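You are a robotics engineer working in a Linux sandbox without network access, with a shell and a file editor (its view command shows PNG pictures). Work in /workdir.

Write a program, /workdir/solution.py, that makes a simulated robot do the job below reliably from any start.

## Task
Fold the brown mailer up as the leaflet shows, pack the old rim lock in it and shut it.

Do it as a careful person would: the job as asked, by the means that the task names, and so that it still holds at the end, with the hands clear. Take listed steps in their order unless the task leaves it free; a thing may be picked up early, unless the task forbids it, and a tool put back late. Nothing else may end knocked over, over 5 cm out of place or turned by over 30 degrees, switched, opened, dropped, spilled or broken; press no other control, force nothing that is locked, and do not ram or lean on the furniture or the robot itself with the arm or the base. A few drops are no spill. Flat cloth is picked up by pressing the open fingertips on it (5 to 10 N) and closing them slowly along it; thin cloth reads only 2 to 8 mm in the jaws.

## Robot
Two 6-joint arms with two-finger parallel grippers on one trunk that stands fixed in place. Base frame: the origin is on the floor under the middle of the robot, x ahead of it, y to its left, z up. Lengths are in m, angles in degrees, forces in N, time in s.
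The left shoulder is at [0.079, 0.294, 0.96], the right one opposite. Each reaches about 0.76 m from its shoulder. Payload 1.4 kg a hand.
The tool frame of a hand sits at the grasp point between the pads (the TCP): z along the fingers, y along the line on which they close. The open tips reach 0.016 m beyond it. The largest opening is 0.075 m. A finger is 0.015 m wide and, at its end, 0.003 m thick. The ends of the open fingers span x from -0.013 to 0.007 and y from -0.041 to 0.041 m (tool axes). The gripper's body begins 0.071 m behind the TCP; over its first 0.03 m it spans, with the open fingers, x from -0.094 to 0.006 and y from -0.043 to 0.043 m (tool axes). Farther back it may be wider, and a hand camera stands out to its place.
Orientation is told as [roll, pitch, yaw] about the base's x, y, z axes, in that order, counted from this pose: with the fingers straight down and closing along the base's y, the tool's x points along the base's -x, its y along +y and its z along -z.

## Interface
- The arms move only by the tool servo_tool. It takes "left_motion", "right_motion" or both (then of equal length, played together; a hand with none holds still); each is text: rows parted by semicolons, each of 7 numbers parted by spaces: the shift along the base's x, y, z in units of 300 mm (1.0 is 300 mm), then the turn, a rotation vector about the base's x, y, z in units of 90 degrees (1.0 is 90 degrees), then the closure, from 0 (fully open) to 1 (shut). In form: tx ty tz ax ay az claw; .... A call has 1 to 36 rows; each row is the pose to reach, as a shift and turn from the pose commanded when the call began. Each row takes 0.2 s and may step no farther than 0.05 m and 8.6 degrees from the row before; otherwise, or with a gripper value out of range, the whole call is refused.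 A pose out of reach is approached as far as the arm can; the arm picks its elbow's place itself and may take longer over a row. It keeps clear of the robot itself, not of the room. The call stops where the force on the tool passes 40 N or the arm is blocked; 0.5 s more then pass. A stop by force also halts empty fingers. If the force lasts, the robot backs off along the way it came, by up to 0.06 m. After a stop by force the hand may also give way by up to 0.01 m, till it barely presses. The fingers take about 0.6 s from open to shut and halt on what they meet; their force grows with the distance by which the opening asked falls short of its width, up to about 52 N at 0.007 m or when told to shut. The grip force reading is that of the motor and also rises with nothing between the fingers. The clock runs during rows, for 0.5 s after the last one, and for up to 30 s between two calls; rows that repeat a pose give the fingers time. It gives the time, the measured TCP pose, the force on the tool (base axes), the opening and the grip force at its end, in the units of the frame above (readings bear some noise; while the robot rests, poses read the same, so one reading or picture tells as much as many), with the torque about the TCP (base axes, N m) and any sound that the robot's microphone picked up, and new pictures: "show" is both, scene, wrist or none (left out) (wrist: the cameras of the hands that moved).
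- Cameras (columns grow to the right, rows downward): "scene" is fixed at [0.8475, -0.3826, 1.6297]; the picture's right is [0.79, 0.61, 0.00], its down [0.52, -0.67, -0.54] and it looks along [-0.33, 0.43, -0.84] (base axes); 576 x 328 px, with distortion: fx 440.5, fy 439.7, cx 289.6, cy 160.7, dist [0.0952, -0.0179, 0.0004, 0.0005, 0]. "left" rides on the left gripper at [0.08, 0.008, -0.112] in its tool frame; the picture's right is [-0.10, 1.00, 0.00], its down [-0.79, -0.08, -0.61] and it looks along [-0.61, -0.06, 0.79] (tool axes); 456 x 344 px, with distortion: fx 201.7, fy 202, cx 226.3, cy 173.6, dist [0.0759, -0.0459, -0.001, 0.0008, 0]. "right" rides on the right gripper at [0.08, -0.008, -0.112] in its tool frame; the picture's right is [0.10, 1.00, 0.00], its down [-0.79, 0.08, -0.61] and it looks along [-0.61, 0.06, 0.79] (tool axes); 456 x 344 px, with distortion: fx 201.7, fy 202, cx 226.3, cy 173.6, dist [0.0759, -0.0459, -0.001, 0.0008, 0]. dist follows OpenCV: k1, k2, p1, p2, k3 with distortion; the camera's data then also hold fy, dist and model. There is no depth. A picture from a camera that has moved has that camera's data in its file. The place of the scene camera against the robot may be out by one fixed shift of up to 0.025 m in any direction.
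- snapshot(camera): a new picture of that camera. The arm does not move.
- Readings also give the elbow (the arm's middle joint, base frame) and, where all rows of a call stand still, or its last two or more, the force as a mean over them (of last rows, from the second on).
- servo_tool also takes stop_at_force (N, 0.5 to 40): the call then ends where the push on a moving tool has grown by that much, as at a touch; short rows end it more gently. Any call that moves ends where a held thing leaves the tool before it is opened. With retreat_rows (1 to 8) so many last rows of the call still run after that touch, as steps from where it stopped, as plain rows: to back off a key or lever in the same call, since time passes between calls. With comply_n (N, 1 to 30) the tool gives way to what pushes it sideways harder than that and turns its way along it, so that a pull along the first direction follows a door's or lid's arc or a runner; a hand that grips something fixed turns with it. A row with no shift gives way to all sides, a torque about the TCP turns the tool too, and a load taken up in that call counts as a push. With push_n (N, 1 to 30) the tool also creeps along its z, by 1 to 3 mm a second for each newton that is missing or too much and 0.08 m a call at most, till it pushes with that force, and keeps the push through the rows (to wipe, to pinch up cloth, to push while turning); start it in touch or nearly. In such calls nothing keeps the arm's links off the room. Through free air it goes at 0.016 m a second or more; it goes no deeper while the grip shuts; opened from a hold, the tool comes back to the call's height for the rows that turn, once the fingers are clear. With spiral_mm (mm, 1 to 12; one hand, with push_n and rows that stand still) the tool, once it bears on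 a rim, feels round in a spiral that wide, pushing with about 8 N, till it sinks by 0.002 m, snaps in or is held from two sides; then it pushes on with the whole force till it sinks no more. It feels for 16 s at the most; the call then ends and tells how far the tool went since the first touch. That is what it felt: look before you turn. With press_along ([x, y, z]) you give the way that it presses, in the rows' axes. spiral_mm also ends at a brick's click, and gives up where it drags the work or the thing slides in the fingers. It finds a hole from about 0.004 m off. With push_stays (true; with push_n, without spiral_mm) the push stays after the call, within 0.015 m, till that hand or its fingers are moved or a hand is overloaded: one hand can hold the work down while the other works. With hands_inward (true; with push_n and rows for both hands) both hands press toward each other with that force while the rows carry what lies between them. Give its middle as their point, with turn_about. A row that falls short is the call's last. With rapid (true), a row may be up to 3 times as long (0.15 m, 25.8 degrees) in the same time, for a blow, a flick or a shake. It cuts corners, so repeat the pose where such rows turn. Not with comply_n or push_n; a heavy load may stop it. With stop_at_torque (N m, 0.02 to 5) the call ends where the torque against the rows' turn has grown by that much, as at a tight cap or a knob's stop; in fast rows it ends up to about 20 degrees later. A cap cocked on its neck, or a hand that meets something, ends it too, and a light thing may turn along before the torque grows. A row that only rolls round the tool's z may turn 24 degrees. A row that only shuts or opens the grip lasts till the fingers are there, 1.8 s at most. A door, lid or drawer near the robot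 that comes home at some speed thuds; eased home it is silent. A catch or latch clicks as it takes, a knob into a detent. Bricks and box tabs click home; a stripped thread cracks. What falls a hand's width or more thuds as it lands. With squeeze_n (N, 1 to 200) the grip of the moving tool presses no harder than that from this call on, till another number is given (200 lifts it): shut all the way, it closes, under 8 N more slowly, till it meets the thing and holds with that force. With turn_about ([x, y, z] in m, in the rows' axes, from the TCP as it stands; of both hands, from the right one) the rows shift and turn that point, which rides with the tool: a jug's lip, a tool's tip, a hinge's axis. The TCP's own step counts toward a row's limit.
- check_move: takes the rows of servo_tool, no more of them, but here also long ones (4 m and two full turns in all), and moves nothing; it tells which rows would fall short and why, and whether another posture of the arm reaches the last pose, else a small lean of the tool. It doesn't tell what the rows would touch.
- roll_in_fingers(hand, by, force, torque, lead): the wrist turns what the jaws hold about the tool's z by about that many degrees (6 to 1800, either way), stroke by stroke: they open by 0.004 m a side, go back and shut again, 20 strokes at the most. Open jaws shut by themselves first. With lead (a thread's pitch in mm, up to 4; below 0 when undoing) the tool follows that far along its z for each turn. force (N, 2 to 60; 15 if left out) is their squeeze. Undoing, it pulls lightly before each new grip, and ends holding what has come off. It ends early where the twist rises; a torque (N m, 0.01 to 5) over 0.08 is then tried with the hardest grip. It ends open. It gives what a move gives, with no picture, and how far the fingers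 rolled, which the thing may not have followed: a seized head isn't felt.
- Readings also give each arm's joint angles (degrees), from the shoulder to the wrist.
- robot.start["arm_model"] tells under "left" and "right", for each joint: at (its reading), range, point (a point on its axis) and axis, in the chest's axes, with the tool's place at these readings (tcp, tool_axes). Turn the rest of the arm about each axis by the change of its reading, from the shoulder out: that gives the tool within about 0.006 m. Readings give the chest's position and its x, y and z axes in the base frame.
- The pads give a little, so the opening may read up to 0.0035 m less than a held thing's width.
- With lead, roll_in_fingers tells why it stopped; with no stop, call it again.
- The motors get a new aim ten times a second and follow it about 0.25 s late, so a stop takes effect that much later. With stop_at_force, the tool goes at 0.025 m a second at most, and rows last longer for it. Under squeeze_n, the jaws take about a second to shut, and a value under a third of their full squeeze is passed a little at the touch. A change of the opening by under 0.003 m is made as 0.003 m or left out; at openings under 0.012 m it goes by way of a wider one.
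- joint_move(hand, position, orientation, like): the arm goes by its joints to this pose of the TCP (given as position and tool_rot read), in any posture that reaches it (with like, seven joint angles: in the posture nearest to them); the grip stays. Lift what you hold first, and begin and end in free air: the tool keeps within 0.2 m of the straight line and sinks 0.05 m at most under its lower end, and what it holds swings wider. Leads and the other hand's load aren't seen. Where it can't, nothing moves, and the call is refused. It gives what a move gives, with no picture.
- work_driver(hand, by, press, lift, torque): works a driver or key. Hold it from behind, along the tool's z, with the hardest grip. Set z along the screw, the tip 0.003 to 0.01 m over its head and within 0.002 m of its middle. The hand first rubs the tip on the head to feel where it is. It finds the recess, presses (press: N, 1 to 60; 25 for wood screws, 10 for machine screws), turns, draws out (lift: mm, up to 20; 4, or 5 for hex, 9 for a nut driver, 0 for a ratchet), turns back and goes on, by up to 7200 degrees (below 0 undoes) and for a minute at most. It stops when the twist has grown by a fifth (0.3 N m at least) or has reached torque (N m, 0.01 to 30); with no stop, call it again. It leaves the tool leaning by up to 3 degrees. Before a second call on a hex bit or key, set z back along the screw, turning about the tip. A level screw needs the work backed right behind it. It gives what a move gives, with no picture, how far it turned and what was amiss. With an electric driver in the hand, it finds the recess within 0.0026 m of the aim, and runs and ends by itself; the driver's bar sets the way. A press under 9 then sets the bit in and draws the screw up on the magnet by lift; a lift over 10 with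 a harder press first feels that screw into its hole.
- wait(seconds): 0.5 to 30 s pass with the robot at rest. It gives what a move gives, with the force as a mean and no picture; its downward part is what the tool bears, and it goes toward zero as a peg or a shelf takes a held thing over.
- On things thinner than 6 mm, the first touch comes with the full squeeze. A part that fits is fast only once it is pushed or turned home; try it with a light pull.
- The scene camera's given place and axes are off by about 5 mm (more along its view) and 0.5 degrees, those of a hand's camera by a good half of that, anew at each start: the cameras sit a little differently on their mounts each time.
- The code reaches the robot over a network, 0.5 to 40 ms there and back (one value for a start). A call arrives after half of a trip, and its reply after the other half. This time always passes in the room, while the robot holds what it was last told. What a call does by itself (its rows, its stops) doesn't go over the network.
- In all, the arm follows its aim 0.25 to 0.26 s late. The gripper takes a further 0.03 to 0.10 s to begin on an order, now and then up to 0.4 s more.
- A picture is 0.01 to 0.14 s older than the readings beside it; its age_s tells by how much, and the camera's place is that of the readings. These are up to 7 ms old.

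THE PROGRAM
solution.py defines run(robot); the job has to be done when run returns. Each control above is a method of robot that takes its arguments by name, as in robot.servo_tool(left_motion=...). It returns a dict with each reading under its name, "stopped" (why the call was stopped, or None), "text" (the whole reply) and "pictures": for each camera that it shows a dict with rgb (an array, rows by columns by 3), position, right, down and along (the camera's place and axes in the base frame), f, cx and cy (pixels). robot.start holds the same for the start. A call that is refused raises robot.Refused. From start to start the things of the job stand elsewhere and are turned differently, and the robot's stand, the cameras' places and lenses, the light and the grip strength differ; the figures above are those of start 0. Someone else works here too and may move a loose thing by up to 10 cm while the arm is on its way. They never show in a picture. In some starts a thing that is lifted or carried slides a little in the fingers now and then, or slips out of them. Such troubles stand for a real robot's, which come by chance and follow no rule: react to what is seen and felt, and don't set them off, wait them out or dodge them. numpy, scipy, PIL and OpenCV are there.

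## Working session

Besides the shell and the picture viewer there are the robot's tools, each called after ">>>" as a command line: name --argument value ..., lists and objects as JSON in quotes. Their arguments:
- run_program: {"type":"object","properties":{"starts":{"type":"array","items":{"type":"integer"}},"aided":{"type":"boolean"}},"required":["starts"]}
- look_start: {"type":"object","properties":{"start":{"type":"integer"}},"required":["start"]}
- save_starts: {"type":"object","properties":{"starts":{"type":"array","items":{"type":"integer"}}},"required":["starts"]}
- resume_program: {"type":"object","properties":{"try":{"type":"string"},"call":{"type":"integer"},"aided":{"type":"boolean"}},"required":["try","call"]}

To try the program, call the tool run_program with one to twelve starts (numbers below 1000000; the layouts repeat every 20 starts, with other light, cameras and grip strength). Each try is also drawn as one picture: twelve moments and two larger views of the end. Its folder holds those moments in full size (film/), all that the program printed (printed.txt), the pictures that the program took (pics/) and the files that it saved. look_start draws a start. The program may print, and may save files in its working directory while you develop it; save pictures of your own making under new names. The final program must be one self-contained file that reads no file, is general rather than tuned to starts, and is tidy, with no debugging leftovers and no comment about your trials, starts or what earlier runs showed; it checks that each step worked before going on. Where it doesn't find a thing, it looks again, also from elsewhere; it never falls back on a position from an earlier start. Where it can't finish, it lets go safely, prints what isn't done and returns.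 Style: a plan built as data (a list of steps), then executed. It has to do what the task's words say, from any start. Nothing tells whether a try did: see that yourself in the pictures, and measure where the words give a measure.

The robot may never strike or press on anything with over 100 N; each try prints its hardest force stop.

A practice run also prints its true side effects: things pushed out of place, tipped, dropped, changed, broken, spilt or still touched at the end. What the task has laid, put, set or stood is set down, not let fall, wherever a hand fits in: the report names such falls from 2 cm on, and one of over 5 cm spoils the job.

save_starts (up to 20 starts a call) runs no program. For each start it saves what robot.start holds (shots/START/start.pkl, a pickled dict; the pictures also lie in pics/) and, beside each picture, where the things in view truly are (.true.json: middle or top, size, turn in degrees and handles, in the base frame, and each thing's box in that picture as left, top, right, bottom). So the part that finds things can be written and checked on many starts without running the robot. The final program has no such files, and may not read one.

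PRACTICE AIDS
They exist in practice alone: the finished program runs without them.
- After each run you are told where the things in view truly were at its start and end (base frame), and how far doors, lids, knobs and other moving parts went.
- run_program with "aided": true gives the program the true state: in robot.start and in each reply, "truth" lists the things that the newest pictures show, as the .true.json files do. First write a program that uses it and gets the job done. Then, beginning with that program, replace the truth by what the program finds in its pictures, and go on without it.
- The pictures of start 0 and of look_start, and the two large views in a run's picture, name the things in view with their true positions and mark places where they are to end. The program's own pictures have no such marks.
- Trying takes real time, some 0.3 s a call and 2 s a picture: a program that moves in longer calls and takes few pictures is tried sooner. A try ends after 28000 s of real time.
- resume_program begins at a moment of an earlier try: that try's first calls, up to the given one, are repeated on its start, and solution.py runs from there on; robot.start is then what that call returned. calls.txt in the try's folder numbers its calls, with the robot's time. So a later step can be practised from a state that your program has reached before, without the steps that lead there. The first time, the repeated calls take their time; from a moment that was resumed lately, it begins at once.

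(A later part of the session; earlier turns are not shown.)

```bash
cd /workdir && grep -n "lock\|look" runs/108_start401/out.txt | cut -c1-100 | awk 'NR<22 || NR>30'; ls runs/108_start401/looks | grep L | tr '\n' ' '; ls runs/108_start401/looks | tail -12 | tr '\n' ' '; cat src/eye.py
```

```text
2:   lock 3 True cov0.67 (-2 0 1)
3:    4 lock at (599 351 750) -3.0
4:   lock 23 True cov0.67 (-6 0 1)
6:   lock 26 True cov0.67 (-7 -2 -1)
11:    79 stopped in row 1 (right hand): the arm was blocked (hand on something outside); the comman
12:TROUBLE 79 stopped in row 1 (right hand): the arm was blocked (hand on something outside); the co
14:   look 93 err(-1 -1 0) cov1.00 fr 0/11
16:   look 97 err(0 -2 0) cov1.00 fr 0/11
17:   look 103 err(-1 -1 0) cov1.00 fr 0/11
18:   look 131 err(-1 -1 1) cov1.00 fr 49/62
20:   lock 134 False cov0.67 (-7 -2 -1)
21:TROUBLE 134 the lock may be in the way
23:   lock 146 False cov0.67 (-7 -2 -1)
24:   lock 146 False cov0.67 (-7 -2 -1)
25:   lock 149 True cov0.67 (-6 0 -1)
26:   lock 156 True cov0.72 (-5 -1 2)
27:    160 lock at (602 352 827) -3.0
28:    161 lock at (721 312 831) -6.0
29:    164 lock at (720 310 826) -6.0
30:    165 lock at (718 309 821) -6.0
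31:    166 lock at (719 309 750) -6.0
49:   lock 311 False cov0.09 (-454 -152 -1)
53:   lock 383 False cov0.00 (-454 -152 -1)
69:   lock 614 False cov0.02 (-454 -152 -1)
70:   lock 614 True cov0.53 (-6 0 2)
71:   lock 617 True cov0.54 (-5 0 2)
73: > pack the lock: left m25 opt 9/8
74:   lock 639 True cov0.66 (-7 0 2)
75:    643 lock at (721 309 826) -8.0
76:    644 lock at (337 250 828) -85.0
77:    649 lock at (341 250 829) -85.0
78:    650 lock at (345 250 758) -85.0
79:    651 lock at (345 250 753) -85.0
86:   look 735 err(-1 0 0) cov0.98 lw 72/89
89:   look 738 err(0 0 0) cov0.98 lw 72/89
91:   look 743 err(-1 0 0) cov0.98 lw 72/89
92:   look 751 err(-1 1 0) cov0.98 lw 72/89
93:   look 781 err(0 1 1) cov0.97 lw 72/89
96:   look 784 err(0 0 1) cov0.97 lw 71/89
98:   look 788 err(0 1 0) cov0.97 lw 72/89
99:   look 796 err(0 1 0) cov0.97 lw 72/89
100:   look 825 err(0 0 0) cov0.97 lw 72/90
103:   look 828 err(0 0 0) cov0.97 lw 71/90
105:   look 832 err(0 0 1) cov0.97 lw 73/90
106:   look 840 err(-1 0 0) cov0.96 lw 72/90
107:   look 871 err(0 0 0) cov0.98 lw 72/90
110:   look 874 err(0 0 0) cov0.98 lw 72/90
112:   look 879 err(-1 0 0) cov0.97 lw 73/90
113:   look 887 err(-1 1 0) cov0.98 lw 73/90
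114:   look 917 err(0 0 0) cov0.97 lw 72/90
0003L.jpg 0023L.jpg 0026L.jpg 0134L.jpg 0146L.jpg 0149L.jpg 0156L.jpg 0171L.jpg 0178L.jpg 0197L.jpg 0216L.jpg 0235L.jpg 0254L.jpg 0273L.jpg 0292L.jpg 0311L.jpg 0383L.jpg 0614L.jpg 0617L.jpg 0639L.jpg 0784.jpg 0788.jpg 0796.jpg 0825.jpg 0828.jpg 0832.jpg 0840.jpg 0871.jpg 0874.jpg 0879.jpg 0887.jpg 0917.jpg 

# ---------------------------------------------------------------- seeing

CAMERAS = ('left', 'right', 'scene')

# How far a camera may be out (six joints, the arm's shift and tilt, the mount's), for a whole start and for one picture.
ERRORS = {'hand': [0.4, 0.3, 0.4, 2.3, 1.4, 2.4] + [1.2, 1.8, 1.4, 0.2, 0.3, 0.01] + [2, 2.2, 3.3, 0.25, 0.25, 0.3],
          'scene': [1] * 12 + [15] * 3 + [0.6] * 3}
PLAY = {'hand': [0.08, 0.12, 0.12, 0.4, 0.35, 0.35] + [0.01] * 6 + [0.4] * 3 + [0.05] * 3,
        'scene': [1] * 12 + [0.3] * 3 + [0.02] * 3}
EACH, SHARED = 18, 54


def lattice(*ranges, count=4):
    return np.array(list(itertools.product(*(np.linspace(low, high, count) for low, high in ranges)))) / 1000


def solids(arm, tcp, axes, gap):
    """Clouds of points whose hulls cover an arm: its links first, then its hand."""
    joints = forward(arm, inverse(arm, tcp, axes)[0])[2]
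    links = [(joints[k:k + 2, None] + lattice(*[(-42, 42)] * 3, count=2)).reshape(-1, 3) for k in range(4)]
    parts = [lattice((-94, 8), (-62, 62), (-101, -69)), lattice((-85, 0), (-40, 40), (-215, -101))]
    parts += [np.vstack([lattice((-7, 8), (gap / 2 - 1, gap / 2 + 4), (17, 17)),
                         lattice((-94, 8), (gap / 2 - 1, gap / 2 + 27), (-71, -71))]) * (1, s, 1) for s in (1, -1)]
    return links + [tcp + part @ axes.T for part in [lattice((0, 110), (-22, 22), (-145, -97))] + parts]


def sample(layer, pixels, outside=np.nan):
    flat = np.nan_to_num(pixels, nan=-9).astype(np.float32).reshape(-1, 2)
    rows = np.vstack([flat, np.zeros((-len(flat) % 1000, 2), np.float32)]).reshape(-1, 1000, 2)
    return cv2.remap(layer, rows, None, cv2.INTER_LINEAR, borderValue=outside).ravel()[:len(flat)].reshape(pixels.shape[:-1])


def axes_of(picture):
    return Rotation.from_matrix(np.column_stack([picture['right'], picture['down'], picture['along']])).as_matrix()


class View:
    """One picture, where its camera stood, and what its pixels look like."""

    def __init__(self, camera, picture, mount, errors):
        self.camera, self.picture, self.mount = camera, picture, mount
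        self.kind, self.play = 'hand' if mount else 'scene', np.zeros(EACH)
        if mount:
            tool = axes_of(picture) @ mount[1].T
            q = inverse(camera, picture['position'] - tool @ mount[0], tool)[0]
            self.joints = q + sag(camera, q)
        self.stand = self.corrected(errors)
        rgb = cv2.GaussianBlur(picture['rgb'].astype(np.float32), (0, 0), 0.7)
        red, blue, self.light = rgb[..., 0], rgb[..., 2], rgb.max(-1)
        brown = (red - blue) / (red + blue + 30)
        cast = np.median(np.append(brown[(self.light > 70) & (brown < 0.17)], 0.06))
        self.warm = red * (1 - cast) - blue * (1 + cast)
        self.brown = np.clip((self.warm / (red + blue + 30) - 0.05) / 0.12, 0, 1)
        self.hidden = np.zeros(red.shape, np.uint8)

    def corrected(self, errors):
        """The camera's place and axes, given the errors of its arm and then those of its mount."""
        errors, place, axes = errors + self.play, np.array(self.picture['position']), axes_of(self.picture)
        if self.mount:
            tcp, tool = true_pose(self.camera, errors, self.joints)
            place, axes = tcp + tool @ self.mount[0], tool @ self.mount[1]
        return place + axes @ errors[12:15] / 1000, axes @ turn(errors[15:])

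    def project(self, points, stand=None):
        place, axes = stand or self.stand
        lens, local = self.picture, (points - place) @ axes
        flat = local[..., :2] / np.where(local[..., 2:] > 0.015, local[..., 2:], np.nan)
        (x, y), (k1, k2, p1, p2, k3) = np.moveaxis(flat, -1, 0), lens['dist']
        r = np.minimum(x * x + y * y, 2.2)
        scale = 1 + r * (k1 + r * (k2 + r * k3)) + 2 * (p1 * y + p2 * x)
        return np.stack([lens['f'] * (x * scale + p2 * r) + lens['cx'], lens['fy'] * (y * scale + p1 * r) + lens['cy']], -1)

    def hulls(self, clouds):
        mask = np.zeros_like(self.hidden)
        for pixels in map(self.project, clouds):
            pixels = np.clip(pixels[np.isfinite(pixels[:, 0])], -9999, 9999)
            if len(pixels) > 2:
                cv2.fillConvexPoly(mask, cv2.convexHull(pixels.round().astype(np.int32)), 1)
        return mask

    def outline(self, faces):
        mask = np.zeros_like(self.hidden)
        for pixels in map(self.project, faces):
            if np.isfinite(pixels).all():
                cv2.fillPoly(mask, [(16 * np.clip(pixels, -9999, 9999)).round().astype(np.int32)], 1, shift=4)
        return mask

    def layer(self, look, screens=()):
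        """How 'brown', 'grey', 'white', 'bright' or like 'iron' each pixel is, from 0 to 1; not a number where hidden.

        The lock's iron is told from a shadow by the bright specks on it."""
        hidden = self.hidden | cv2.dilate(self.outline(screens), np.ones((7, 7), np.uint8))
        layer = {'brown': self.brown, 'grey': 1 - self.brown, 'white': (self.shade() + 0.3) / 0.8 * (1 - self.brown),
                 'bright': self.shade() / 4 + 0.75}.get(look)
        if look == 'iron':
            solid = cv2.morphologyEx(self.shade(), cv2.MORPH_OPEN, cv2.getStructuringElement(cv2.MORPH_ELLIPSE, (11, 11)))
            specks = np.clip(self.shade() - solid - 0.3, 0, 0.4) * (solid < -0.4) * (hidden == 0)
            layer = -solid / 1.7 * np.minimum(200 * cv2.GaussianBlur(specks, (0, 0), 11), 1)
        return np.where(hidden, np.nan, np.clip(layer, 0, 1)).astype(np.float32)

    def shade(self):
        """The logarithm of each pixel's brightness against that of the table."""
        usual = np.median(np.append(self.light[(self.brown < 0.3) & (self.hidden == 0) & (self.light > 60)], 110))
        return np.log((self.light + 5) / (usual + 5)).astype(np.float32)

    def evidence(self, edge, leaflet, target):
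        """For each pixel, the area in square mm that speaks for card being there (above 0) or against it."""
        (place, axes), lens = self.stand, self.picture
        y, x = np.indices(self.hidden.shape)
        rays = np.dstack([(x - lens['cx']) / lens['f'], (y - lens['cy']) / lens['fy'], np.ones(x.shape)]) @ axes.T
        spots = place[:2] + rays[..., :2] * (TABLE - place[2]) / np.minimum(rays[..., 2:], -0.05)
        plain = (np.abs(spots @ edge[:2] - edge[2] - 0.3) < 0.29) & (self.outline(leaflet.shown()) == 0)
        weights = np.where(self.brown > 0.5, plain, -1.0 * (self.shade() > -0.7)) * (self.hidden == 0)
        return (weights * (1000 * math.dist(place, target) / lens['f']) ** 2).astype(np.float32)

    def silhouette(self, rims, faces):
        """The edge points that should show against the background: their indices, pixels and outward normals."""
        at, along, out, off = np.moveaxis(self.project(rims), 1, 0)
        normal = (along - at)[:, ::-1] * (1, -1)
        normal /= np.linalg.norm(normal, axis=1, keepdims=True) + 1e-9
        normal *= np.sign(((out - at) * normal).sum(1, keepdims=True))
        at = at + normal * np.abs(((off - at) * normal).sum(1, keepdims=True)) * CARD / 2
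        probes = at[:, None] + normal[:, None] * [[-3], [2], [4]]
        covered, hidden = (sample(mask.astype(np.float32), probes, 1) for mask in (self.outline(faces), self.hidden))
        shown = np.flatnonzero((covered[:, 1:].max(1) < 0.3) & (covered[:, 0] > 0.5) & (hidden.max(1) < 0.1))
        return shown, at[shown], normal[shown]

    def shift(self, at, normal, most=36):
        """The shift in pixels that lays these edge points best onto the card's outline."""
        steps, layer = np.arange(-most, most + 1, 3), self.layer('brown')
        shifts = np.stack(np.meshgrid(steps, steps), -1).reshape(-1, 1, 2)
        contrast = sample(layer, at + shifts - 4 * normal) - sample(layer, at + shifts + 4 * normal)
        return shifts[np.argmax(np.nansum(contrast, 1) - 0.02 * np.abs(shifts).sum((1, 2)))]

    def edges(self, at, normal, reach):
        """How far along each normal the card ends, in pixels; not a number where it is not seen to."""
        steps = np.arange(-reach - 2.5, reach + 2.6, 0.5)
        line = at[:, None] + normal[:, None] * steps[:, None]
        warm, brown, steps = sample(self.warm, line), sample(self.layer('brown'), line), steps[5:-5]
        drop = np.nan_to_num(np.maximum(warm[:, 3:-7] - warm[:, 7:-3], 0) * (brown[:, :-10] - brown[:, 10:] > 0.55))
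        peak = steps[np.argmax(drop * (1 - 0.5 * (steps / reach) ** 2), 1)]
        weight = drop ** 3 * (np.abs(steps - peak[:, None]) < 1.6)
        return np.where(weight.any(1), weight @ steps / (weight.sum(1) + 1e-9), np.nan)


def contrast(layers, pairs, poses, look):
    """For each pose, by how much the inner points of the pairs stand out from the outer ones, on average.

    In brightness a step counts either way."""
    total, count, most = np.zeros(len(poses)), np.zeros(len(poses)), {'iron': 0.3, 'bright': 0.12}.get(look, 1)
    for (view, layer), first in itertools.product(layers, range(0, len(poses), 2000)):
        some = slice(first, first + 2000)
        values = sample(layer, view.project(placed(pairs.reshape(-1, 3), poses[some])))
        steps = np.clip(values[:, ::2] - values[:, 1::2], -most, most) / most
        total[some] += np.nansum(np.abs(steps) if look == 'bright' else steps, 1)
        count[some] += np.isfinite(steps).sum(1)
    return total / (count + len(pairs) / 2)


def search(views, look, thing, centre, spans, step, allowed=None, screens=()):
    """The pose within `spans` of `centre` where a thing's outline fits the pictures best, and how well."""
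    layers, size = [(view, view.layer(look, screens)) for view in views], np.abs(thing.pairs(0)[..., :2]).max()
    steps, finest = np.array([step, step, np.degrees(1.3 * step / size)]), 1.3 if look == 'bright' else 4
    while True:
        lines = [np.linspace(-span, span, 2 * math.ceil(span / one) + 1) for span, one in zip(spans, steps)]
        poses = centre + np.stack(np.meshgrid(*lines), -1).reshape(-1, 3)
        poses = poses[allowed(poses)] if allowed and allowed(poses).any() else poses
        scores = contrast(layers, thing.pairs(max(900 * steps[0], finest), 3 if len(poses) > 3000 else 1), poses, look)
        centre, spans, steps = poses[scores.argmax()], 1.2 * steps, steps / 2.5
        if steps[0] < 0.0008:
            return centre, scores.max()


def cover(views, look, thing, screens=()):
    """For each picture that shows enough of a thing, how much its silhouette has its look."""
    values = [view.layer(look, screens)[view.outline(thing.shown()) > 0] for view in views]
    return [np.nanmean(some) for some in values if np.isfinite(some).sum() > max(60, len(some) / 3)]


def bare(views, poses):
    """Whether the grey of the table is seen all round each of these poses."""
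    points = placed(lattice((-100, 100), (-80, 80), (0, 0), count=3)[::3] + (0, 0, TABLE), poses)
    votes = np.nansum([sample(view.layer('grey'), view.project(points)) - 0.6 for view in views], 0)
    return (votes >= 0).all(1) & ((votes > 0).sum(1) > 6)


def agreement(maps, thing):
    """The area of card in the thing's silhouettes, less the area there that is plainly not card."""
    faces = thing.shown()
    return sum(float(cv2.sumElems(weights * view.outline(faces))[0]) for view, weights in maps)


def scan(maps, thing, names, angles):
    """Sets creases to the one angle that agrees best with the pictures, favouring the angles that they have."""
    usual, tries = thing.state, []
    for change in [{}] + [dict.fromkeys(names, angle) for angle in angles]:
        thing.state = usual.copy()
        thing.bend(change)
        tries.append((agreement(maps, thing) - 5 * np.abs(thing.state - usual).max(), thing.state))
    thing.state = max(tries, key=lambda entry: entry[0])[1]


def table_edge(views, mailer):
    """The table's edge between the robot and the mailer, as its inward normal and its offset.

    It is the line where the grey begins, with nothing but grey behind it."""
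    layers = [(view, np.where(view.shade() > -0.9, view.layer('grey', mailer.shown()), np.nan)) for view in views]
    near, behind = mailer.pose[:2], lattice((30, 150), (-300, 350), (0, 0), count=8)[::8] + (0, 0, TABLE)
    angle, gap = np.degrees(np.arctan2(near[1], near[0])), 0.13
    for turns, gaps, inset in ((80, 0.17, 0.012), (5, 0.016, 0.005), (1, 0.004, 0.003)):
        grid = np.meshgrid(angle + turns * np.linspace(-1, 1, 41), gap + gaps * np.linspace(-1, 1, 29))
        angles, gaps = np.reshape(grid, (2, -1))
        lines = np.column_stack([near - gaps[:, None] * np.transpose(cs(angles)), angles])
        pairs = np.array([[(s * inset, along, TABLE) for s in (1, -1)] for along in np.linspace(-0.3, 0.35, 60)])
        grey = np.hstack([sample(layer, view.project(placed(behind, lines))) for view, layer in layers])
        floor = np.nansum(1 - grey, 1) / (np.isfinite(grey).sum(1) + 5)
        best = np.argmax(contrast(layers, pairs, lines, 'grey') - 100 * inset * floor)
        angle, gap = angles[best], gaps[best]
    return np.array([*cs(angle), near @ cs(angle) - gap])


class Eyes:
    """Takes pictures and fits the mailer to them, along with the errors of the arms and of the cameras."""

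    def __init__(self, arms):
        self.arms, self.errors, self.mounts = arms, np.tile(np.r_[USUAL, np.zeros(6)], (3, 1)), {}
        self.sureness = np.diag(np.ravel([ERRORS['hand'], ERRORS['hand'], ERRORS['scene']]) ** -2.0)
        self.lesson = self.errors, self.sureness
        for arm in SIDE:
            (tcp, axes), picture = arms.reading(arm), arms.robot.start['pictures'][arm]
            self.mounts[arm] = axes.T @ (picture['position'] - tcp), axes.T @ axes_of(picture)

    def view(self, camera):
        picture = self.arms.robot.snapshot(camera=camera)['pictures'][camera]
        view = View(camera, picture, self.mounts.get(camera), self.errors[CAMERAS.index(camera)])
        clouds = [lattice((-60, 155), (-430, 430), (803, 857), count=6)]
        for arm in SIDE:
            if arm != camera:
                clouds += solids(arm, *self.arms.pose(arm), self.arms.width(arm))
            else:
                tool = view.stand[1] @ view.mount[1].T
                clouds += solids(arm, view.stand[0] - tool @ view.mount[0], tool, self.arms.width(arm))[5:]
        view.hidden = cv2.dilate(view.hulls(clouds), np.ones((9, 9), np.uint8))
        return view

    def views(self):
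        return [self.view(camera) for camera in CAMERAS]

    def fit(self, views, thing, doubt, reaches=(12, 9, 6, 4, 3, 3), rough=False):
        """Refines the thing's state, each part by about its `doubt`. Tells how many edge points agree with it."""
        size, prior = len(thing.state), np.r_[thing.state, self.errors.ravel(), np.zeros(EACH * len(views))]
        shared = slice(size, size + SHARED)
        sureness = np.diag(np.r_[doubt, np.ones(SHARED), np.ravel([PLAY[view.kind] for view in views])] ** -2.0)
        sureness[shared, shared] = self.sureness
        guess = prior + np.r_[np.zeros(size + SHARED), np.ravel([view.play for view in views])]
        for reach in reaches:
            rows = self.linearise(views, thing, guess, reach, rough and reach == reaches[0])
            slopes, misses = (np.concatenate(parts) for parts in zip(*rows))
            slopes, misses, step = slopes[np.isfinite(misses)], misses[np.isfinite(misses)], np.zeros(len(guess))
            for scale in (reach, reach / 2, reach / 4, reach / 4):
                weighted = slopes.T / (1 + ((misses - slopes @ step) / scale) ** 2) / max(reach / 2.5, 1.5) ** 2
                total = weighted @ slopes + sureness
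                step = np.linalg.solve(total, weighted @ misses + sureness @ (prior - guess))
            guess = guess + step
        thing.state = guess[:size]
        self.lesson = guess[shared].reshape(3, EACH), np.linalg.inv(np.linalg.inv(total)[shared, shared])
        return (np.abs(misses - slopes @ step) < 1.5).sum()

    def learn(self):
        """Keeps what the last fit has shown of the errors."""
        self.errors, self.sureness = self.lesson
        self.arms.errors.update(zip(SIDE, self.errors))

    def linearise(self, views, thing, guess, reach, rough):
        """For each view: how its edge points move with each unknown, and how far they are from the card's edge."""
        size, rows = len(thing.state), []
        rims, faces = np.concatenate(thing.parts(thing.rims, guess[:size])), thing.parts(thing.faces, guess[:size])
        centres = [some[:, 0] for some in thing.rims]
        nudged = np.array([np.concatenate(thing.parts(centres, guess[:size] + nudge)) for nudge in 0.1 * np.eye(size)])
        for k, view in enumerate(views):
            shared, own = size + EACH * CAMERAS.index(view.camera), size + SHARED + EACH * k
            errors, view.play = guess[shared:shared + EACH], guess[own:own + EACH]
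            view.stand = view.corrected(errors)
            shown, at, normal = view.silhouette(rims, faces)
            slopes, misses = np.zeros((len(shown), len(guess))), np.zeros(0)
            if len(shown):
                moved = [*view.project(nudged[:, shown])] + [view.project(rims[shown, 0], view.corrected(errors + nudge))
                                                            for nudge in 0.1 * np.eye(EACH)]
                moved = np.nan_to_num(((moved - view.project(rims[shown, 0])) * normal).sum(-1).T) / 0.1
                slopes[:, :size] = moved[:, :size]
                slopes[:, shared:shared + EACH] = slopes[:, own:own + EACH] = moved[:, size:]
                shift = view.shift(at, normal) if rough else np.zeros(2)
                misses = view.edges(at + shift, normal, reach) + (normal * shift).sum(1)
            rows.append((slopes, misses))
        return rows
```

```bash
cd /workdir && wc -l src/*.py && cat b.sh && cat src/job.py
```

```text
   115 src/card.py
   321 src/core.py
   114 src/dbg.py
   297 src/eye.py
   683 src/job.py
   291 src/moves.py
   285 src/plan.py
   150 src/rig.py
  2256 total
#!/bin/bash
# b.sh final | b.sh UPTO [state]
cd /workdir; cat src/core.py src/rig.py src/card.py src/eye.py src/plan.py src/moves.py src/job.py > solution.py
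if [ "$1" != final ]; then cat src/dbg.py >> solution.py; echo "UPTO=${1:-11}; LIMIT=${LIMIT:-1500}; FINE=${FINE:-0}; COUNT=${COUNT:-99}; STAGE=${STAGE:-0}; STATES=[$([ -n "$2" ] && echo "'$(ls -d /workdir/runs/$2*)/m$3.pkl'")]" >> solution.py; fi
python -m py_compile solution.py


# ---------------------------------------------------------------- the job

FRICTION, HALF_SHUT, SHUT = 0.4, 25, 72
POLE = Block((0, 0, 0), 0.07, 0.07, 1.0)
HOME = {arm: Way((270, 380 * side, 260), DOWN, gap=OPEN) for arm, side in SIDE.items()}
FINELY, CLOSE, NEARBY, ANYWHERE = 0.0025, (0.015, 0.015, 12), (0.12, 0.12, 85), ((0.5, 0.05, 0), (0.33, 0.55, 85))


def moved(before, now, degrees):
    return math.dist(before[:2], now[:2]) > 0.03 or abs(wrap(before[2] - now[2])) > degrees


class Step:
    """A line of the plan. Steps of one stage may come in any order; those of an earlier stage are not gone back to.

    One hand does one of the `work` options while the other does one of the `hold` options. `leaves` gives the
    angles at which creases should then rest. The step is done once the first of them is seen to reach `least`,
    or that less `slack` after the hand has twice felt the card give way."""

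    def __init__(self, stage, name, play=None, shape=None, work=(), hold=(), least=0, leaves=None, slack=0):
        self.stage, self.name, self.play, self.shape, self.work, self.hold = stage, name, play, shape, work, hold
        self.least, self.leaves, self.slack = least, leaves or {}, slack

    def is_done(self, job):
        least = self.least - self.slack * (job.played[self] > 1)
        return self.stage < job.stage or job.mailer[next(iter(self.leaves))] >= least and self not in job.doubted

    def rank(self, job, poses):
        return job.planner().rank(self.work, self.hold, poses)


class Raise(Step):
    """A step that swings much of the card up, for which it must be out from under the robot."""
    swept = footprint((131, -80), (120, 175), height=90)

    def rank(self, job, poses):
        best, room = super().rank(job, poses), 1000 * off_beam(placed(self.swept, poses)).min(-1) + 10
        best[:, :2] -= np.maximum(best[:, 1] - room, 0)[:, None]
        return best


class Survey(Step):
    """The step that finds everything."""

    def is_done(self, job):
        return job.surveyed


class Clear(Step):
    """The step that makes room to work."""

    def is_done(self, job):
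        return not job.crowded


class Fetch(Step):
    """The step that drags the lock to where a hand can take it."""

    def is_done(self, job):
        return job.packed or job.lock_reach(job.lock.pose[None])[0] >= ENOUGH

    def rank(self, job, poses):
        return job.planner(lock=False).rank_drag(self.work, job.lock.pose, job.lock_goal(), poses, job.mailer.own_cloud())


class Pack(Step):
    """The step that takes the lock with one of the `hold` options and sets it down with one of the `work` options."""

    def is_done(self, job):
        return job.packed

    def rank(self, job, poses):
        return job.planner(lock=False).rank_transfer(self.hold, job.lock.pose, self.work, poses, job.mailer.own_cloud())


class Kink(Step):
    """The step that folds the tuck flap, at a place where the lid can then be shut with one of the `hold` options."""

    def is_done(self, job):
        return job.mailer['lid'] >= SHUT or job.mailer['tuck'] >= self.least - 20 * (job.mailer['lid'] >= HALF_SHUT)

    def rank(self, job, poses):
        best = job.planner().rank(self.work, (), poses)
        best[:, :2] = np.minimum(best[:, :2], job.planner().rank(self.hold, (), poses)[:, :2])
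        return best


class Shut(Step):
    """The step that brings the open lid forward."""

    def is_done(self, job):
        return job.mailer['lid'] >= HALF_SHUT


class Tuck(Step):
    """The step that shuts a lid that has sprung half open. As that is in the way of any towing, less room has to do."""

    def is_done(self, job):
        return not HALF_SHUT <= job.mailer['lid'] < SHUT

    def rank(self, job, poses):
        return super().rank(job, poses) + (0, 14, 0, 0, 0)


class Press(Step):
    """The step that makes sure by touch that the lid is down."""

    def is_done(self, job):
        return job.home


class Job:
    def __init__(self, robot):
        self.robot, self.arms = robot, Arms(robot)
        self.eyes = Eyes(self.arms)
        self.mailer, self.lock, self.leaflet = Thing(blank()), Thing(LOCK, side=90, top=90), Thing(LEAFLET, face=63)
        self.surveyed, self.crowded, self.packed, self.home = False, None, False, False
        self.edge, self.frame, self.sprung, self.busy = np.array([1.0, 0, 0]), {}, {}, set()
        self.stage, self.doubted, self.played, self.dislike = 0, set(), collections.Counter(), collections.Counter()

    def planner(self, lock=True):
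        blocks = [POLE, Block(self.leaflet.pose, *LEAFLET_SIZE), Block(self.lock.pose, *LOCK_SIZE)]
        return Planner(self.arms.errors, self.edge, blocks if lock and not self.packed else blocks[:2], self.dislike)

    # looking

    def survey(self):
        """Finds everything, then looks at the flat blank from several sides to learn how the arms are out of true."""
        views = self.eyes.views()
        self.find_mailer(views)
        self.map_table(views)
        earlier = {arm: [self.arms.aim[arm].joints(arm)] for arm in SIDE}
        for _ in range(4):
            for arm in SIDE:
                self.perch(arm, unlike=earlier[arm])
                earlier[arm].append(self.arms.aim[arm].joints(arm))
            views += self.look(rough=True)
        for view in views:
            view.stand = view.corrected(self.eyes.errors[CAMERAS.index(view.camera)])
        self.map_table(views[3:])
        self.surveyed = True

    def find_mailer(self, views):
        """Tries the pose that each picture suggests, and keeps the one at which most of the outline shows."""
        def outline(pose):
            self.mailer.pose = pose
            return self.eyes.fit(views, self.mailer, self.doubt(30), rough=True)
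        poses = [search(some, 'brown', self.mailer, (0.42, 0.1, 0), (0.26, 0.42, 175), 0.025)[0]
                 for some in [views, *zip(views)]]
        if outline(max(poses, key=outline)) < 130:
            raise Trouble('the mailer is not in sight')

    def map_table(self, views):
        self.edge = table_edge(views, self.mailer)
        along = np.degrees(np.arctan2(self.edge[1], self.edge[0])) - 90
        self.leaflet.pose = search(views, 'white', self.leaflet, (*self.mailer.pose[:2] + 0.35 * self.edge[:2], along),
                                   (0.35, 0.35, 45), 0.025, lambda poses: self.planner().inside(poses) > 300,
                                   self.mailer.shown())[0]
        self.spot_lock(views, *ANYWHERE)

    def screens(self):
        """The faces that may hide the lock."""
        return self.leaflet.shown() + self.mailer.shown()[1:]

    def spot_lock(self, views, centre, spans):
        """Looks for the lock's dark iron, then for its sharp edges. In doubt it lies as it lay."""
        def on_table(poses):
            return (np.abs(self.planner().inside(poses) - 300) < 290) & (poses[:, 0] > 0.2)
        lock, before, screens = self.lock, self.lock.pose, self.screens()
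        rough, score = search(views, 'iron', lock, centre, spans, 0.012, on_table, screens)
        lock.pose, sharpness = search(views, 'bright', lock, (*rough[:2], centre[2]), (0.045, 0.045, 85), FINELY,
                                      screens=screens)
        if math.dist(before[:2], rough[:2]) < 0.06:
            pose, usual = search(views, 'bright', lock, before, CLOSE, FINELY, screens=screens)
            lock.pose = pose if usual > sharpness - 0.05 else lock.pose
        if score > 0.18 and max(cover(views, 'iron', lock, screens), default=0) > 0.3:
            return True
        lock.pose = before
        return False

    def find_lock(self):
        """Looks for the lock where it was, then all over the table and from other places."""
        for spot in (None, self.lock.pose[:2], self.mailer.pose[:2], (0.55, -0.15), (0.55, 0.15), (0.45, 0.4)):
            cameras = CAMERAS
            if spot is not None:
                cameras = 'scene', 'left' if spot[1] > 0 else 'right'
                self.perch(cameras[1], np.array([*spot, TABLE]))
            views = [self.eyes.view(camera) for camera in cameras]
            if self.spot_lock(views, self.lock.pose, NEARBY) or self.spot_lock(views, *ANYWHERE):
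                return
        raise Trouble('the lock is not in sight')

    def doubt(self, shift=10):
        """How far each part of the mailer's state may be off. Creases that are set flat or square count as sure."""
        return np.r_[shift, shift, shift / 2.5, np.where(np.abs((self.mailer.state[3:] + 45) % 90 - 45) < 0.01, 0.001, 5)]

    def middle(self):
        return self.mailer.cloud().mean(0)

    def look(self, watch=(), rough=False, spans=(0.12, 0.12, 45)):
        """Brings the mailer's pose, and the angles of the creases to watch, up to date."""
        views, mailer = self.eyes.views(), self.mailer
        maps = [(view, view.evidence(self.edge, self.leaflet, self.middle())) for view in views]
        usual, tries = mailer.state.copy(), []
        for pose in (mailer.pose, search(views, 'brown', mailer, mailer.pose, spans, 0.02)[0]):
            mailer.state = usual.copy()
            mailer.pose = pose
            self.eyes.fit(views, mailer, self.doubt(), rough=rough)
            for name in [*watch] * 2:
                scan(maps, mailer, [name], range(0, 30, 3) if name == 'base' else range(-60, 125, 6))
                if name == 'base' and mailer['back'] < 45:
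                    scan(maps, mailer, ['base', 'back'], range(9, 30, 3))
            tries.append((agreement(maps, mailer) - 1500 * len(tries), mailer.state, [view.play for view in views]))
        _, mailer.state, plays = max(tries, key=lambda entry: entry[0])
        for view, play in zip(views, plays):
            view.play = play
        self.eyes.fit(views, mailer, self.doubt(), rough=rough)
        if np.median(cover(views, 'brown', mailer) or [1]) < 0.65:
            mailer.state = usual
            raise Trouble('the mailer is not where it was')
        self.eyes.learn()
        return views

    # moving

    def route(self, arm, end, laden=False):
        """Waypoints through free air to this one, round whatever is in the way, and the least room along them."""
        other, card = self.arms.aim[OTHER[arm]], self.mailer.cloud()
        if laden:
            card = (card + lattice((-35, 35), (-35, 35), (0, 0), count=2)[::2, None]).reshape(-1, 3)
        planner = self.planner(lock=not laden)
        path, least = planner.route(arm, self.arms.aim[arm].joints(arm), end.joints(arm), (other.tcp, other.axes), card)
        return [end.holding(*forward(arm, q)[:2]) for q in path[2:-1:2]] + [end], least

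    def travel(self, arm, end, laden=False, first=True):
        """Takes a hand to a waypoint. If the way is tight, the other hand goes home first, unless it holds on."""
        ways, least = self.route(arm, end, laden)
        if least < 5 and first and OTHER[arm] not in self.busy:
            with contextlib.suppress(Trouble):
                self.travel(OTHER[arm], HOME[OTHER[arm]], first=False)
            ways, least = self.route(arm, end, laden)
        if least < -8:
            raise Trouble(f'no free way for the {arm} hand')
        self.arms.go({arm: ways}, step=45, swing=8, laden=laden)
        self.arms.settle(arm)

    def perch(self, arm, target=None, avoid=(), unlike=()):
        """Takes a hand out of the way, to where its camera sees the mailer or another target."""
        others, target = stack([self.arms.aim[OTHER[arm]], *avoid]), self.middle() if target is None else target
        scene = np.array(self.robot.start['pictures']['scene']['position'])
        q, score = self.planner().perches(arm, target, others, self.mailer.cloud(), scene)
        if len(unlike):
            score += np.linalg.norm((q[:, None] - unlike) * (1, 1, 1, 1, 1.5, 0.7), axis=-1).min(1) / 2
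        else:
            score -= np.abs(q - self.arms.aim[arm].joints(arm)).max(1) / 6
        self.travel(arm, HOME[arm].holding(*forward(arm, q[score.argmax()])[:2]) if len(q) else HOME[arm])

    def make_way(self, arm, ways):
        """Sends the other hand elsewhere if this one would come near it."""
        other = self.arms.aim[OTHER[arm]]
        if not self.busy and arms_apart(*(stack(ways), (other.tcp, other.axes))[::SIDE[arm]]).min() < 55:
            self.perch(OTHER[arm], avoid=ways[::max(len(ways) // 5, 1)] + ways[-1:])

    def approach(self, arm, way):
        """Goes to a waypoint near the mailer, and takes the mailer's pose from there as this hand's frame."""
        before = self.mailer.pose
        self.travel(arm, way.on(before))
        self.look()
        self.frame[arm] = self.mailer.pose
        if moved(before, self.mailer.pose, 12):
            raise Trouble('the mailer has moved')

    def do(self, paths, **options):
        """Runs through waypoints given in each hand's frame. Tells the miss at the last one that insists."""
        return self.arms.track({arm: [way.on(self.frame[arm]) for way in ([ways] if isinstance(ways, Way) else ways)]
                                for arm, ways in paths.items()}, **options)

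    def take(self, arm, option, then=()):
        """Presses on the mailer or pinches a wall of it."""
        above, near, at, firm = option.ways
        self.make_way(arm, [way.on(self.mailer.pose) for way in option.ways] + list(then))
        self.approach(arm, above)
        lean = self.mailer['lid'] - AJAR
        self.do({arm: [swung(above, lean), swung(near, lean)] if 'lid' in option.keeps else near}, step=20)
        if near.gap > at.gap:
            self.do({arm: at.but(gap=near.gap)}, step=10)
            if not 0.8 < self.arms.grip(arm, 0, 40) < 7:
                raise Trouble('the fingers missed the card')
        self.do({arm: [at, firm]}, step=8)
        self.busy.add(arm)
        self.sprung = {name: self.mailer[name] for name in option.keeps}
        self.mailer.bend(option.keeps)

    def release(self, options):
        """Lets go of what these options hold, and takes the hands away."""
        self.arms.go({arm: self.arms.where(arm) for arm in options})
        for arm, option in options.items():
            if option.ways[1].gap:
                self.arms.grip(arm, option.ways[1].gap)
        self.do({arm: option.ways[1::-1] for arm, option in options.items()})
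        self.mailer.bend(self.sprung)
        self.sprung, self.busy = {}, set()
< truncated lines 320-409 >
...d is None and not self.packed:
            self.crowded = True
            raise Trouble('the lock may be in the way')
        if not (ranks[:, 1] > -5).any():
            raise Trouble('no place to work within reach')
        for before, later in zip(steps, steps[1:7]):
            going = reached if later.stage > before.stage else going
            within = going.copy()
            if going.any():
                within[going] = later.rank(self, poses[some[going]])[:, 1] > ENOUGH + 5
            score, reached = score + 12 * within, reached & within
        index, goal = some[score.argmax()], poses[some[score.argmax()]]
        if ranks[score.argmax(), 1] < ENOUGH + 6:
            near = goal + lattice(*[(-500 * size, 500 * size) for size in STEPS], count=5)
            goal = near[np.argmax(2 * step.rank(self, near)[:, 0] - 3 * planner.toll(near, step.shape))]
        return first_leg(index, goal)

    # the steps

    def stroke(self, arm, ways, hold):
        """Runs through the waypoints. A hand that pins the mailer leans against their push."""
        firm, share = hold.ways[-1], np.array([0.6, 0.6, 0]) * ('front' not in hold.keeps)
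        return self.do({arm: ways, OTHER[arm]: [firm.but(push=firm.push - share * way.push) for way in ways]}, step=15)

    def fold(self, step, arm, work, hold):
        self.take(OTHER[arm], hold)
        self.approach(arm, work.ways[0])
        self.do({arm: work.ways[1]}, step=20)
        deeper = 6 * (step in self.doubted)
        miss = self.stroke(arm, [way.by(*deeper * unit(way.push)) if way.stay else way for way in work.ways[2:]], hold)
        if miss > 22 + deeper:
            raise Trouble('the card did not give way')
        self.played[step] += 1
        self.doubted.discard(step)
        self.finish(step, arm, hold)
        astray = max(abs(self.mailer[name] - angle) for name, angle in step.leaves.items())
        if self.played[step] == 1 and any(way.stay for way in work.ways) and (miss > 7 or astray > 20):
            self.doubted.add(step)

    def finish(self, step, arm, hold=None, watch=True):
        """Takes the hands away, and sees how the creases have come to rest."""
        self.mailer.bend({name: angle for name, angle in step.leaves.items() if name not in self.sprung})
        self.perch(arm)
        if hold:
            self.release({OTHER[arm]: hold})
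        self.mailer.bend(step.leaves)
        self.look(step.leaves if watch else ())

    def roll(self, step, arm, work, hold):
        """Tips the mailer to get under a side flap, rolls the wall over, and presses it home."""
        other, firm, side = OTHER[arm], hold.ways[-1], np.sign(work.ways[0].at[0])
        self.take(other, hold)
        self.approach(arm, work.ways[0])
        _, top, inner, *_ = (self.mailer[name] for name in step.leaves)
        ways = second_roll(work.ways, side) if top + inner > 45 else work.ways
        self.do({other: tipped(firm, side)})
        self.do({arm: ways[1:3]}, step=20)
        self.do({other: [tipped(firm, side, 2), firm]}, step=8)
        self.stroke(arm, ways[3:-1], hold)
        clicks, astride = self.arms.clicks, work.ways[-1].by(0, 0, 4)
        self.do({arm: astride})
        for squeeze in (6, 9, 12):
            if self.arms.grip(arm, 0) < 5.5:
                raise Trouble('the side wall is not between the fingers')
            wall, low = self.arms.where(arm).at[:2], astride.by(0, 0, -18).but(push=(0, 0, -3 - 1.2 * squeeze))
            self.do({arm: astride.but(push=0.8 * low.push)}, dwell=3, squeeze_n=squeeze)
            self.do({arm: low}, step=3, dwell=3)
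            self.do({arm: [low.slack().but(gap=14), astride.but(gap=18, insist=2)]}, dwell=2, squeeze_n=200)
            if self.arms.clicks > clicks:
                break
        top = astride.on(self.frame[arm]).but(at=(*wall - 3 * unit(wall - 1000 * self.frame[arm][:2]), 51))
        self.arms.track({arm: [top.but(gap=25, insist=2).by(0, 0, 18)]}, dwell=3)
        if self.arms.clicks > clicks:
            self.arms.go({arm: top.by(0, 0, 15)}, dwell=3)
            self.arms.go({arm: [top, top.but(push=(0, 0, -10))]}, step=5, dwell=3)
            self.arms.go({arm: top})
        self.arms.go({arm: top.by(0, 0, 40)})
        self.finish(step, arm, hold, watch=self.arms.clicks == clicks)

    def lift_lock(self, arm, grasp, then):
        self.reach_lock(arm, grasp.ways, then)
        self.do({arm: grasp.ways}, step=20)
        if abs(self.arms.grip(arm, 0) - 1000 * LOCK_SIZE[1]) > 6:
            raise Trouble('the fingers missed the lock')
        self.do({arm: loaded(grasp.ways[0])}, step=20, laden=True)

    def lower_lock(self, arm, put, pose):
        self.frame[arm] = pose
        self.do({arm: loaded(put.ways[0]).but(insist=3)}, laden=True)
        self.do({arm: [*map(loaded, put.ways[1:]), put.ways[-1].but(gap=0)]}, step=10, laden=True)
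        if self.arms.where(arm).at[2] > 22 or self.arms.width(arm) < 45:
            raise Trouble('the lock did not come down where it should')
        self.arms.grip(arm, put.ways[-1].gap)
        self.do({arm: put.ways[0]}, step=20)
        self.lock.pose = pose

    def set_aside(self):
        """Puts the lock down far from where it lies and from the mailer."""
        self.find_lock()
        poses = self.lock.pose + lattice((-240, 240), (-240, 240), (-60000, 60000), count=13)
        poses = poses[bare(self.eyes.views(), poses)]
        arm, grasp, pose = self.planner(lock=False).aside(LOCK_GRASPS, self.lock.pose, poses, self.mailer.cloud())
        if arm:
            self.lift_lock(arm, grasp, [way.on(pose) for way in grasp.ways])
            self.travel(arm, loaded(grasp.ways[0]).on(pose), laden=True)
            self.lower_lock(arm, grasp, pose)
            self.find_lock()
            self.perch(arm)
        self.crowded = False

    def pack(self, step, arm, put, grasp):
        """Lifts the lock by its sides and sets it down on the floor of the tray."""
        self.lift_lock(arm, grasp, [way.on(self.mailer.pose) for way in put.ways])
        self.travel(arm, loaded(put.ways[0]).on(self.mailer.pose), laden=True)
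        self.look()
        self.lower_lock(arm, put, self.mailer.pose)
        self.check_lock()
        self.perch(arm)
        views = self.look()
        if self.packed:
            self.lock.pose = search(views, 'bright', self.lock, self.mailer.pose, (0.035, 0.008, 8), FINELY,
                                    screens=self.screens())[0]
            if abs(self.lock_place()[0]) > 9:
                self.shift_lock(arm, put, -self.lock_place()[0])

    def shift_lock(self, arm, put, shift):
        """Moves the lock along the tray, out from under where a wing comes down."""
        here, there = ([way.by(sign * shift / 2, 0, 0) for way in put.ways] for sign in (-1, 1))
        self.approach(arm, here[0])
        self.do({arm: here}, step=15)
        if abs(self.arms.grip(arm, 0) - 1000 * LOCK_SIZE[1]) > 6:
            raise Trouble('the fingers missed the lock')
        self.do({arm: [loaded(way).by(0, 0, 10) for way in (here[-1], there[-1])]}, step=8)
        self.do({arm: there[-1].but(gap=0)}, step=8)
        self.arms.grip(arm, there[-1].gap)
        self.do({arm: there[0]}, step=20)
        self.perch(arm)
        self.look()

    def lock_place(self):
        """Where the lock lies along and across the tray."""
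        return (spin(2, -self.mailer.pose[2]) @ (self.lock.state[:3] - self.mailer.state[:3]))[:2]

    def in_tray(self):
        return (np.abs(self.lock_place()) < (45, 30)).all()

    def check_lock(self):
        """Sees whether the lock lies in the tray where it was set down, or else where it is."""
        views = self.eyes.views()
        if not self.in_tray() or max(cover(views, 'iron', self.lock, self.screens()), default=0) < 0.4:
            self.find_lock()
        self.packed = self.in_tray()

    def reach_lock(self, arm, ways, then=()):
        """Goes to the first waypoint over the lock, and takes the lock's pose from there as this hand's frame."""
        before = self.lock.pose
        self.make_way(arm, [way.on(before) for way in ways] + list(then))
        self.travel(arm, lifted(ways[0], 30).on(before))
        views = self.eyes.views()
        if not self.spot_lock(views, before, NEARBY) or moved(before, self.lock.pose, 25):
            raise Trouble('the lock has moved')
        own = [views[CAMERAS.index(arm)]]
        self.frame[arm] = self.lock.pose = search(own, 'bright', self.lock, self.lock.pose, CLOSE, FINELY)[0]

    def fetch(self, step, arm, work, _):
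        """Drags the lock a little nearer with a fingertip."""
        leg = LEG * unit(self.lock_goal() - self.lock.pose)
        self.reach_lock(arm, work.ways)
        self.do({arm: work.ways}, step=10, lead=0.07)
        self.drag({arm: work.ways[-1]}, [self.lock.pose + leg], LOCK_WEIGHT)
        self.lock.pose = self.lock.pose + leg
        self.release({arm: work})

    def kink(self, step, arm, work, _):
        """Folds the tuck flap, taking it where it stands if an earlier try has left it bent."""
        lid, tuck = (self.mailer['lid'], self.mailer['tuck']) if self.mailer['lid'] + self.mailer['tuck'] > 15 else (0, 0)
        start = [way.about(on_lid(0, 0, 0, 0), (min(tuck, 70 - lid), 0, 0)).about(HINGE, (lid, 0, 0))
                 for way in work.ways[:2]]
        self.make_way(arm, [way.on(self.mailer.pose) for way in start + work.ways])
        self.approach(arm, start[0])
        self.do({arm: start[1]}, step=15)
        if not 0.8 < self.arms.grip(arm, 0) < 7:
            raise Trouble('the fingers missed the tuck flap')
        self.do({arm: work.ways[3:-2]}, step=10)
        self.arms.grip(arm, work.ways[-2].gap)
        self.do({arm: work.ways[-1]}, step=15)
        self.finish(step, arm)

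    def shut(self, step, arm, work, hold):
        """Leads the lid home, and checks on the way that it follows."""
        if hold:
            self.take(OTHER[arm], hold)
        self.make_way(arm, [way.on(self.mailer.pose) for way in work.ways])
        self.approach(arm, work.ways[0])
        for way in work.ways[1:-5]:
            if self.do({arm: way}, step=12) > 10:
                raise Trouble('the lid did not follow')
        for way in work.ways[-5:]:
            self.do({arm: way}, step=12, dwell=2)
        self.finish(step, arm, hold)

    def press(self, step, arm, work, _):
        """Presses on the lid, and feels whether it lies level with the walls."""
        self.take(arm, work)
        self.home = self.arms.where(arm).at[2] < work.ways[-1].at[2] + 8
        self.release({arm: work})

    # the plan

    def pending(self, plan):
        return [step for step in plan if not step.is_done(self)]

    def work_off(self, plan):
        """Does the first step that is not done, again and again, till none is left or one keeps failing."""
        tries = collections.Counter()
        while steps := self.pending(plan):
            tries[steps[0], len(steps)] += 1
            if tries[steps[0], len(steps)] > (9 if isinstance(steps[0], Fetch) else 5):
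                return
            try:
                self.attempt(plan, steps, tries[steps[0], len(steps)] > 1)
            except Trouble as trouble:
                print(f'{steps[0].name}: {trouble}')
                self.let_go()

    def attempt(self, plan, steps, again):
        """Does one step, after a new look if it is a second try or the lock's turn."""
        if not steps[0].work:
            return steps[0].play(self)
        if again:
            self.look([name for step in steps if step.stage == steps[0].stage for name in step.leaves], spans=(0.2, 0.2, 80))
        if not steps[0].leaves:
            self.check_lock()
        if steps := self.pending(plan):
            self.stage = max(self.stage, steps[0].stage)
            step, arm, work, hold = self.station(steps)
            self.dislike[work] += 4 * bool(step.leaves)
            step.play(self, step, arm, work, hold)


SLIDES, TOWS, HIGH_TOWS = slides(), tows(15, FRONT - 5), tows(31, FRONT)
NUDGES = [pin(Way((0, 0, 20), hand(toward + camera, lean, toward)), 10, lean / 20) for toward in range(0, 360, 30)
          for camera, lean in ((180, 20), (90, 20), (270, 20), (180, 40), (90, 40), (270, 40), (90, 55), (270, 55))]
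SWAYS = list(itertools.product((15, 5, 25, 35, 45), FLIPS))
LOCK_GRASPS = [lock_grasp(flip, sway) for sway, flip in SWAYS]

PLAN = [
    Survey(0, 'find the mailer, the lock and the leaflet', Job.survey),
    Clear(0, 'set the lock aside if it is in the way', Job.set_aside),
    Raise(1, 'break the back crease', Job.fold, WHOLE,
          work=break_back_crease((40, -40)), hold=press((30, -30), 64, 8, 270, (20, 0, 40)),
          least=7, leaves={'back': 15, 'base': 0}),
    Step(2, 'raise the front wall', Job.fold, WHOLE,
         work=raise_front_wall((40, -40)), hold=press((30, -30), 16, 18, 270, (20, 0, 40)),
         least=45, slack=15, leaves={'front': 64, 'base': 8}),
    Raise(3, 'raise the back wall', Job.fold, WHOLE,
          work=back_wall((30, -30)), hold=press((30, -30, 65, -65), -18, 14, 90, (35, 44)),
          least=65, leaves={'back': 89, 'base': 0, 'lid': -21, 'left back ear': -42, 'right back ear': -42}),
    *(Step(4, f'fold the {half} {end} ear in', Job.fold, WALLED,
           work=ear(side), hold=front_grips(side),
           least=60, leaves={f'{half} {end} ear': 90})
      for end, ear in (('back', back_ear), ('front', front_ear)) for half, side in HALVES.items()),
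    *(Step(5, f'roll the {half} side wall over', Job.roll, WALLED,
           work=side_wall(side), hold=tipping_grips(side),
           least=72, leaves=dict.fromkeys((f'{half} outer', f'{half} top', f'{half} inner', 'front', 'back'), 90))
      for half, side in HALVES.items()),
    Fetch(6, 'bring the lock within reach', Job.fetch, TRAY, work=NUDGES),
    Pack(7, 'pack the lock', Job.pack, TRAY,
         work=[lock_grasp(flip, sway, (0, 3, 3), 64) for sway, flip in SWAYS], hold=LOCK_GRASPS),
    *(Step(8, f'fold the {half} wing in', Job.fold, TRAY,
           work=wing(side), hold=lid_pinch((-25 * side, -45 * side)),
           least=72, leaves={f'{half} wing': 91, 'lid': -9})
      for half, side in HALVES.items()),
    Kink(9, 'fold the tuck flap', Job.kink, TRAY,
         work=kink_tuck(), hold=shut_lid(),
         least=54, leaves={'tuck': 65, 'lid': AJAR}),
    Shut(10, 'shut the lid', Job.shut, TRAY,
         work=shut_lid(), leaves={'lid': 91, 'tuck': 88}),
    Tuck(11, 'tuck the flap in if it has stayed out', Job.shut, TRAY,
         work=shut_lid(44, 124, (0, 42, -42)), hold=steadying(), leaves={'lid': 91, 'tuck': 88}),
    Press(12, 'press the lid home', Job.press, TRAY,
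          work=fingertip(0, -28, 51), leaves={'lid': 91}),
]


def run(robot):
    job = Job(robot)
    job.work_off(PLAN)
    undone = [step.name for step in job.pending(PLAN)]
    print('Not done: ' + ', '.join(undone) if undone else 'The lock is packed and the mailer is shut.')
```

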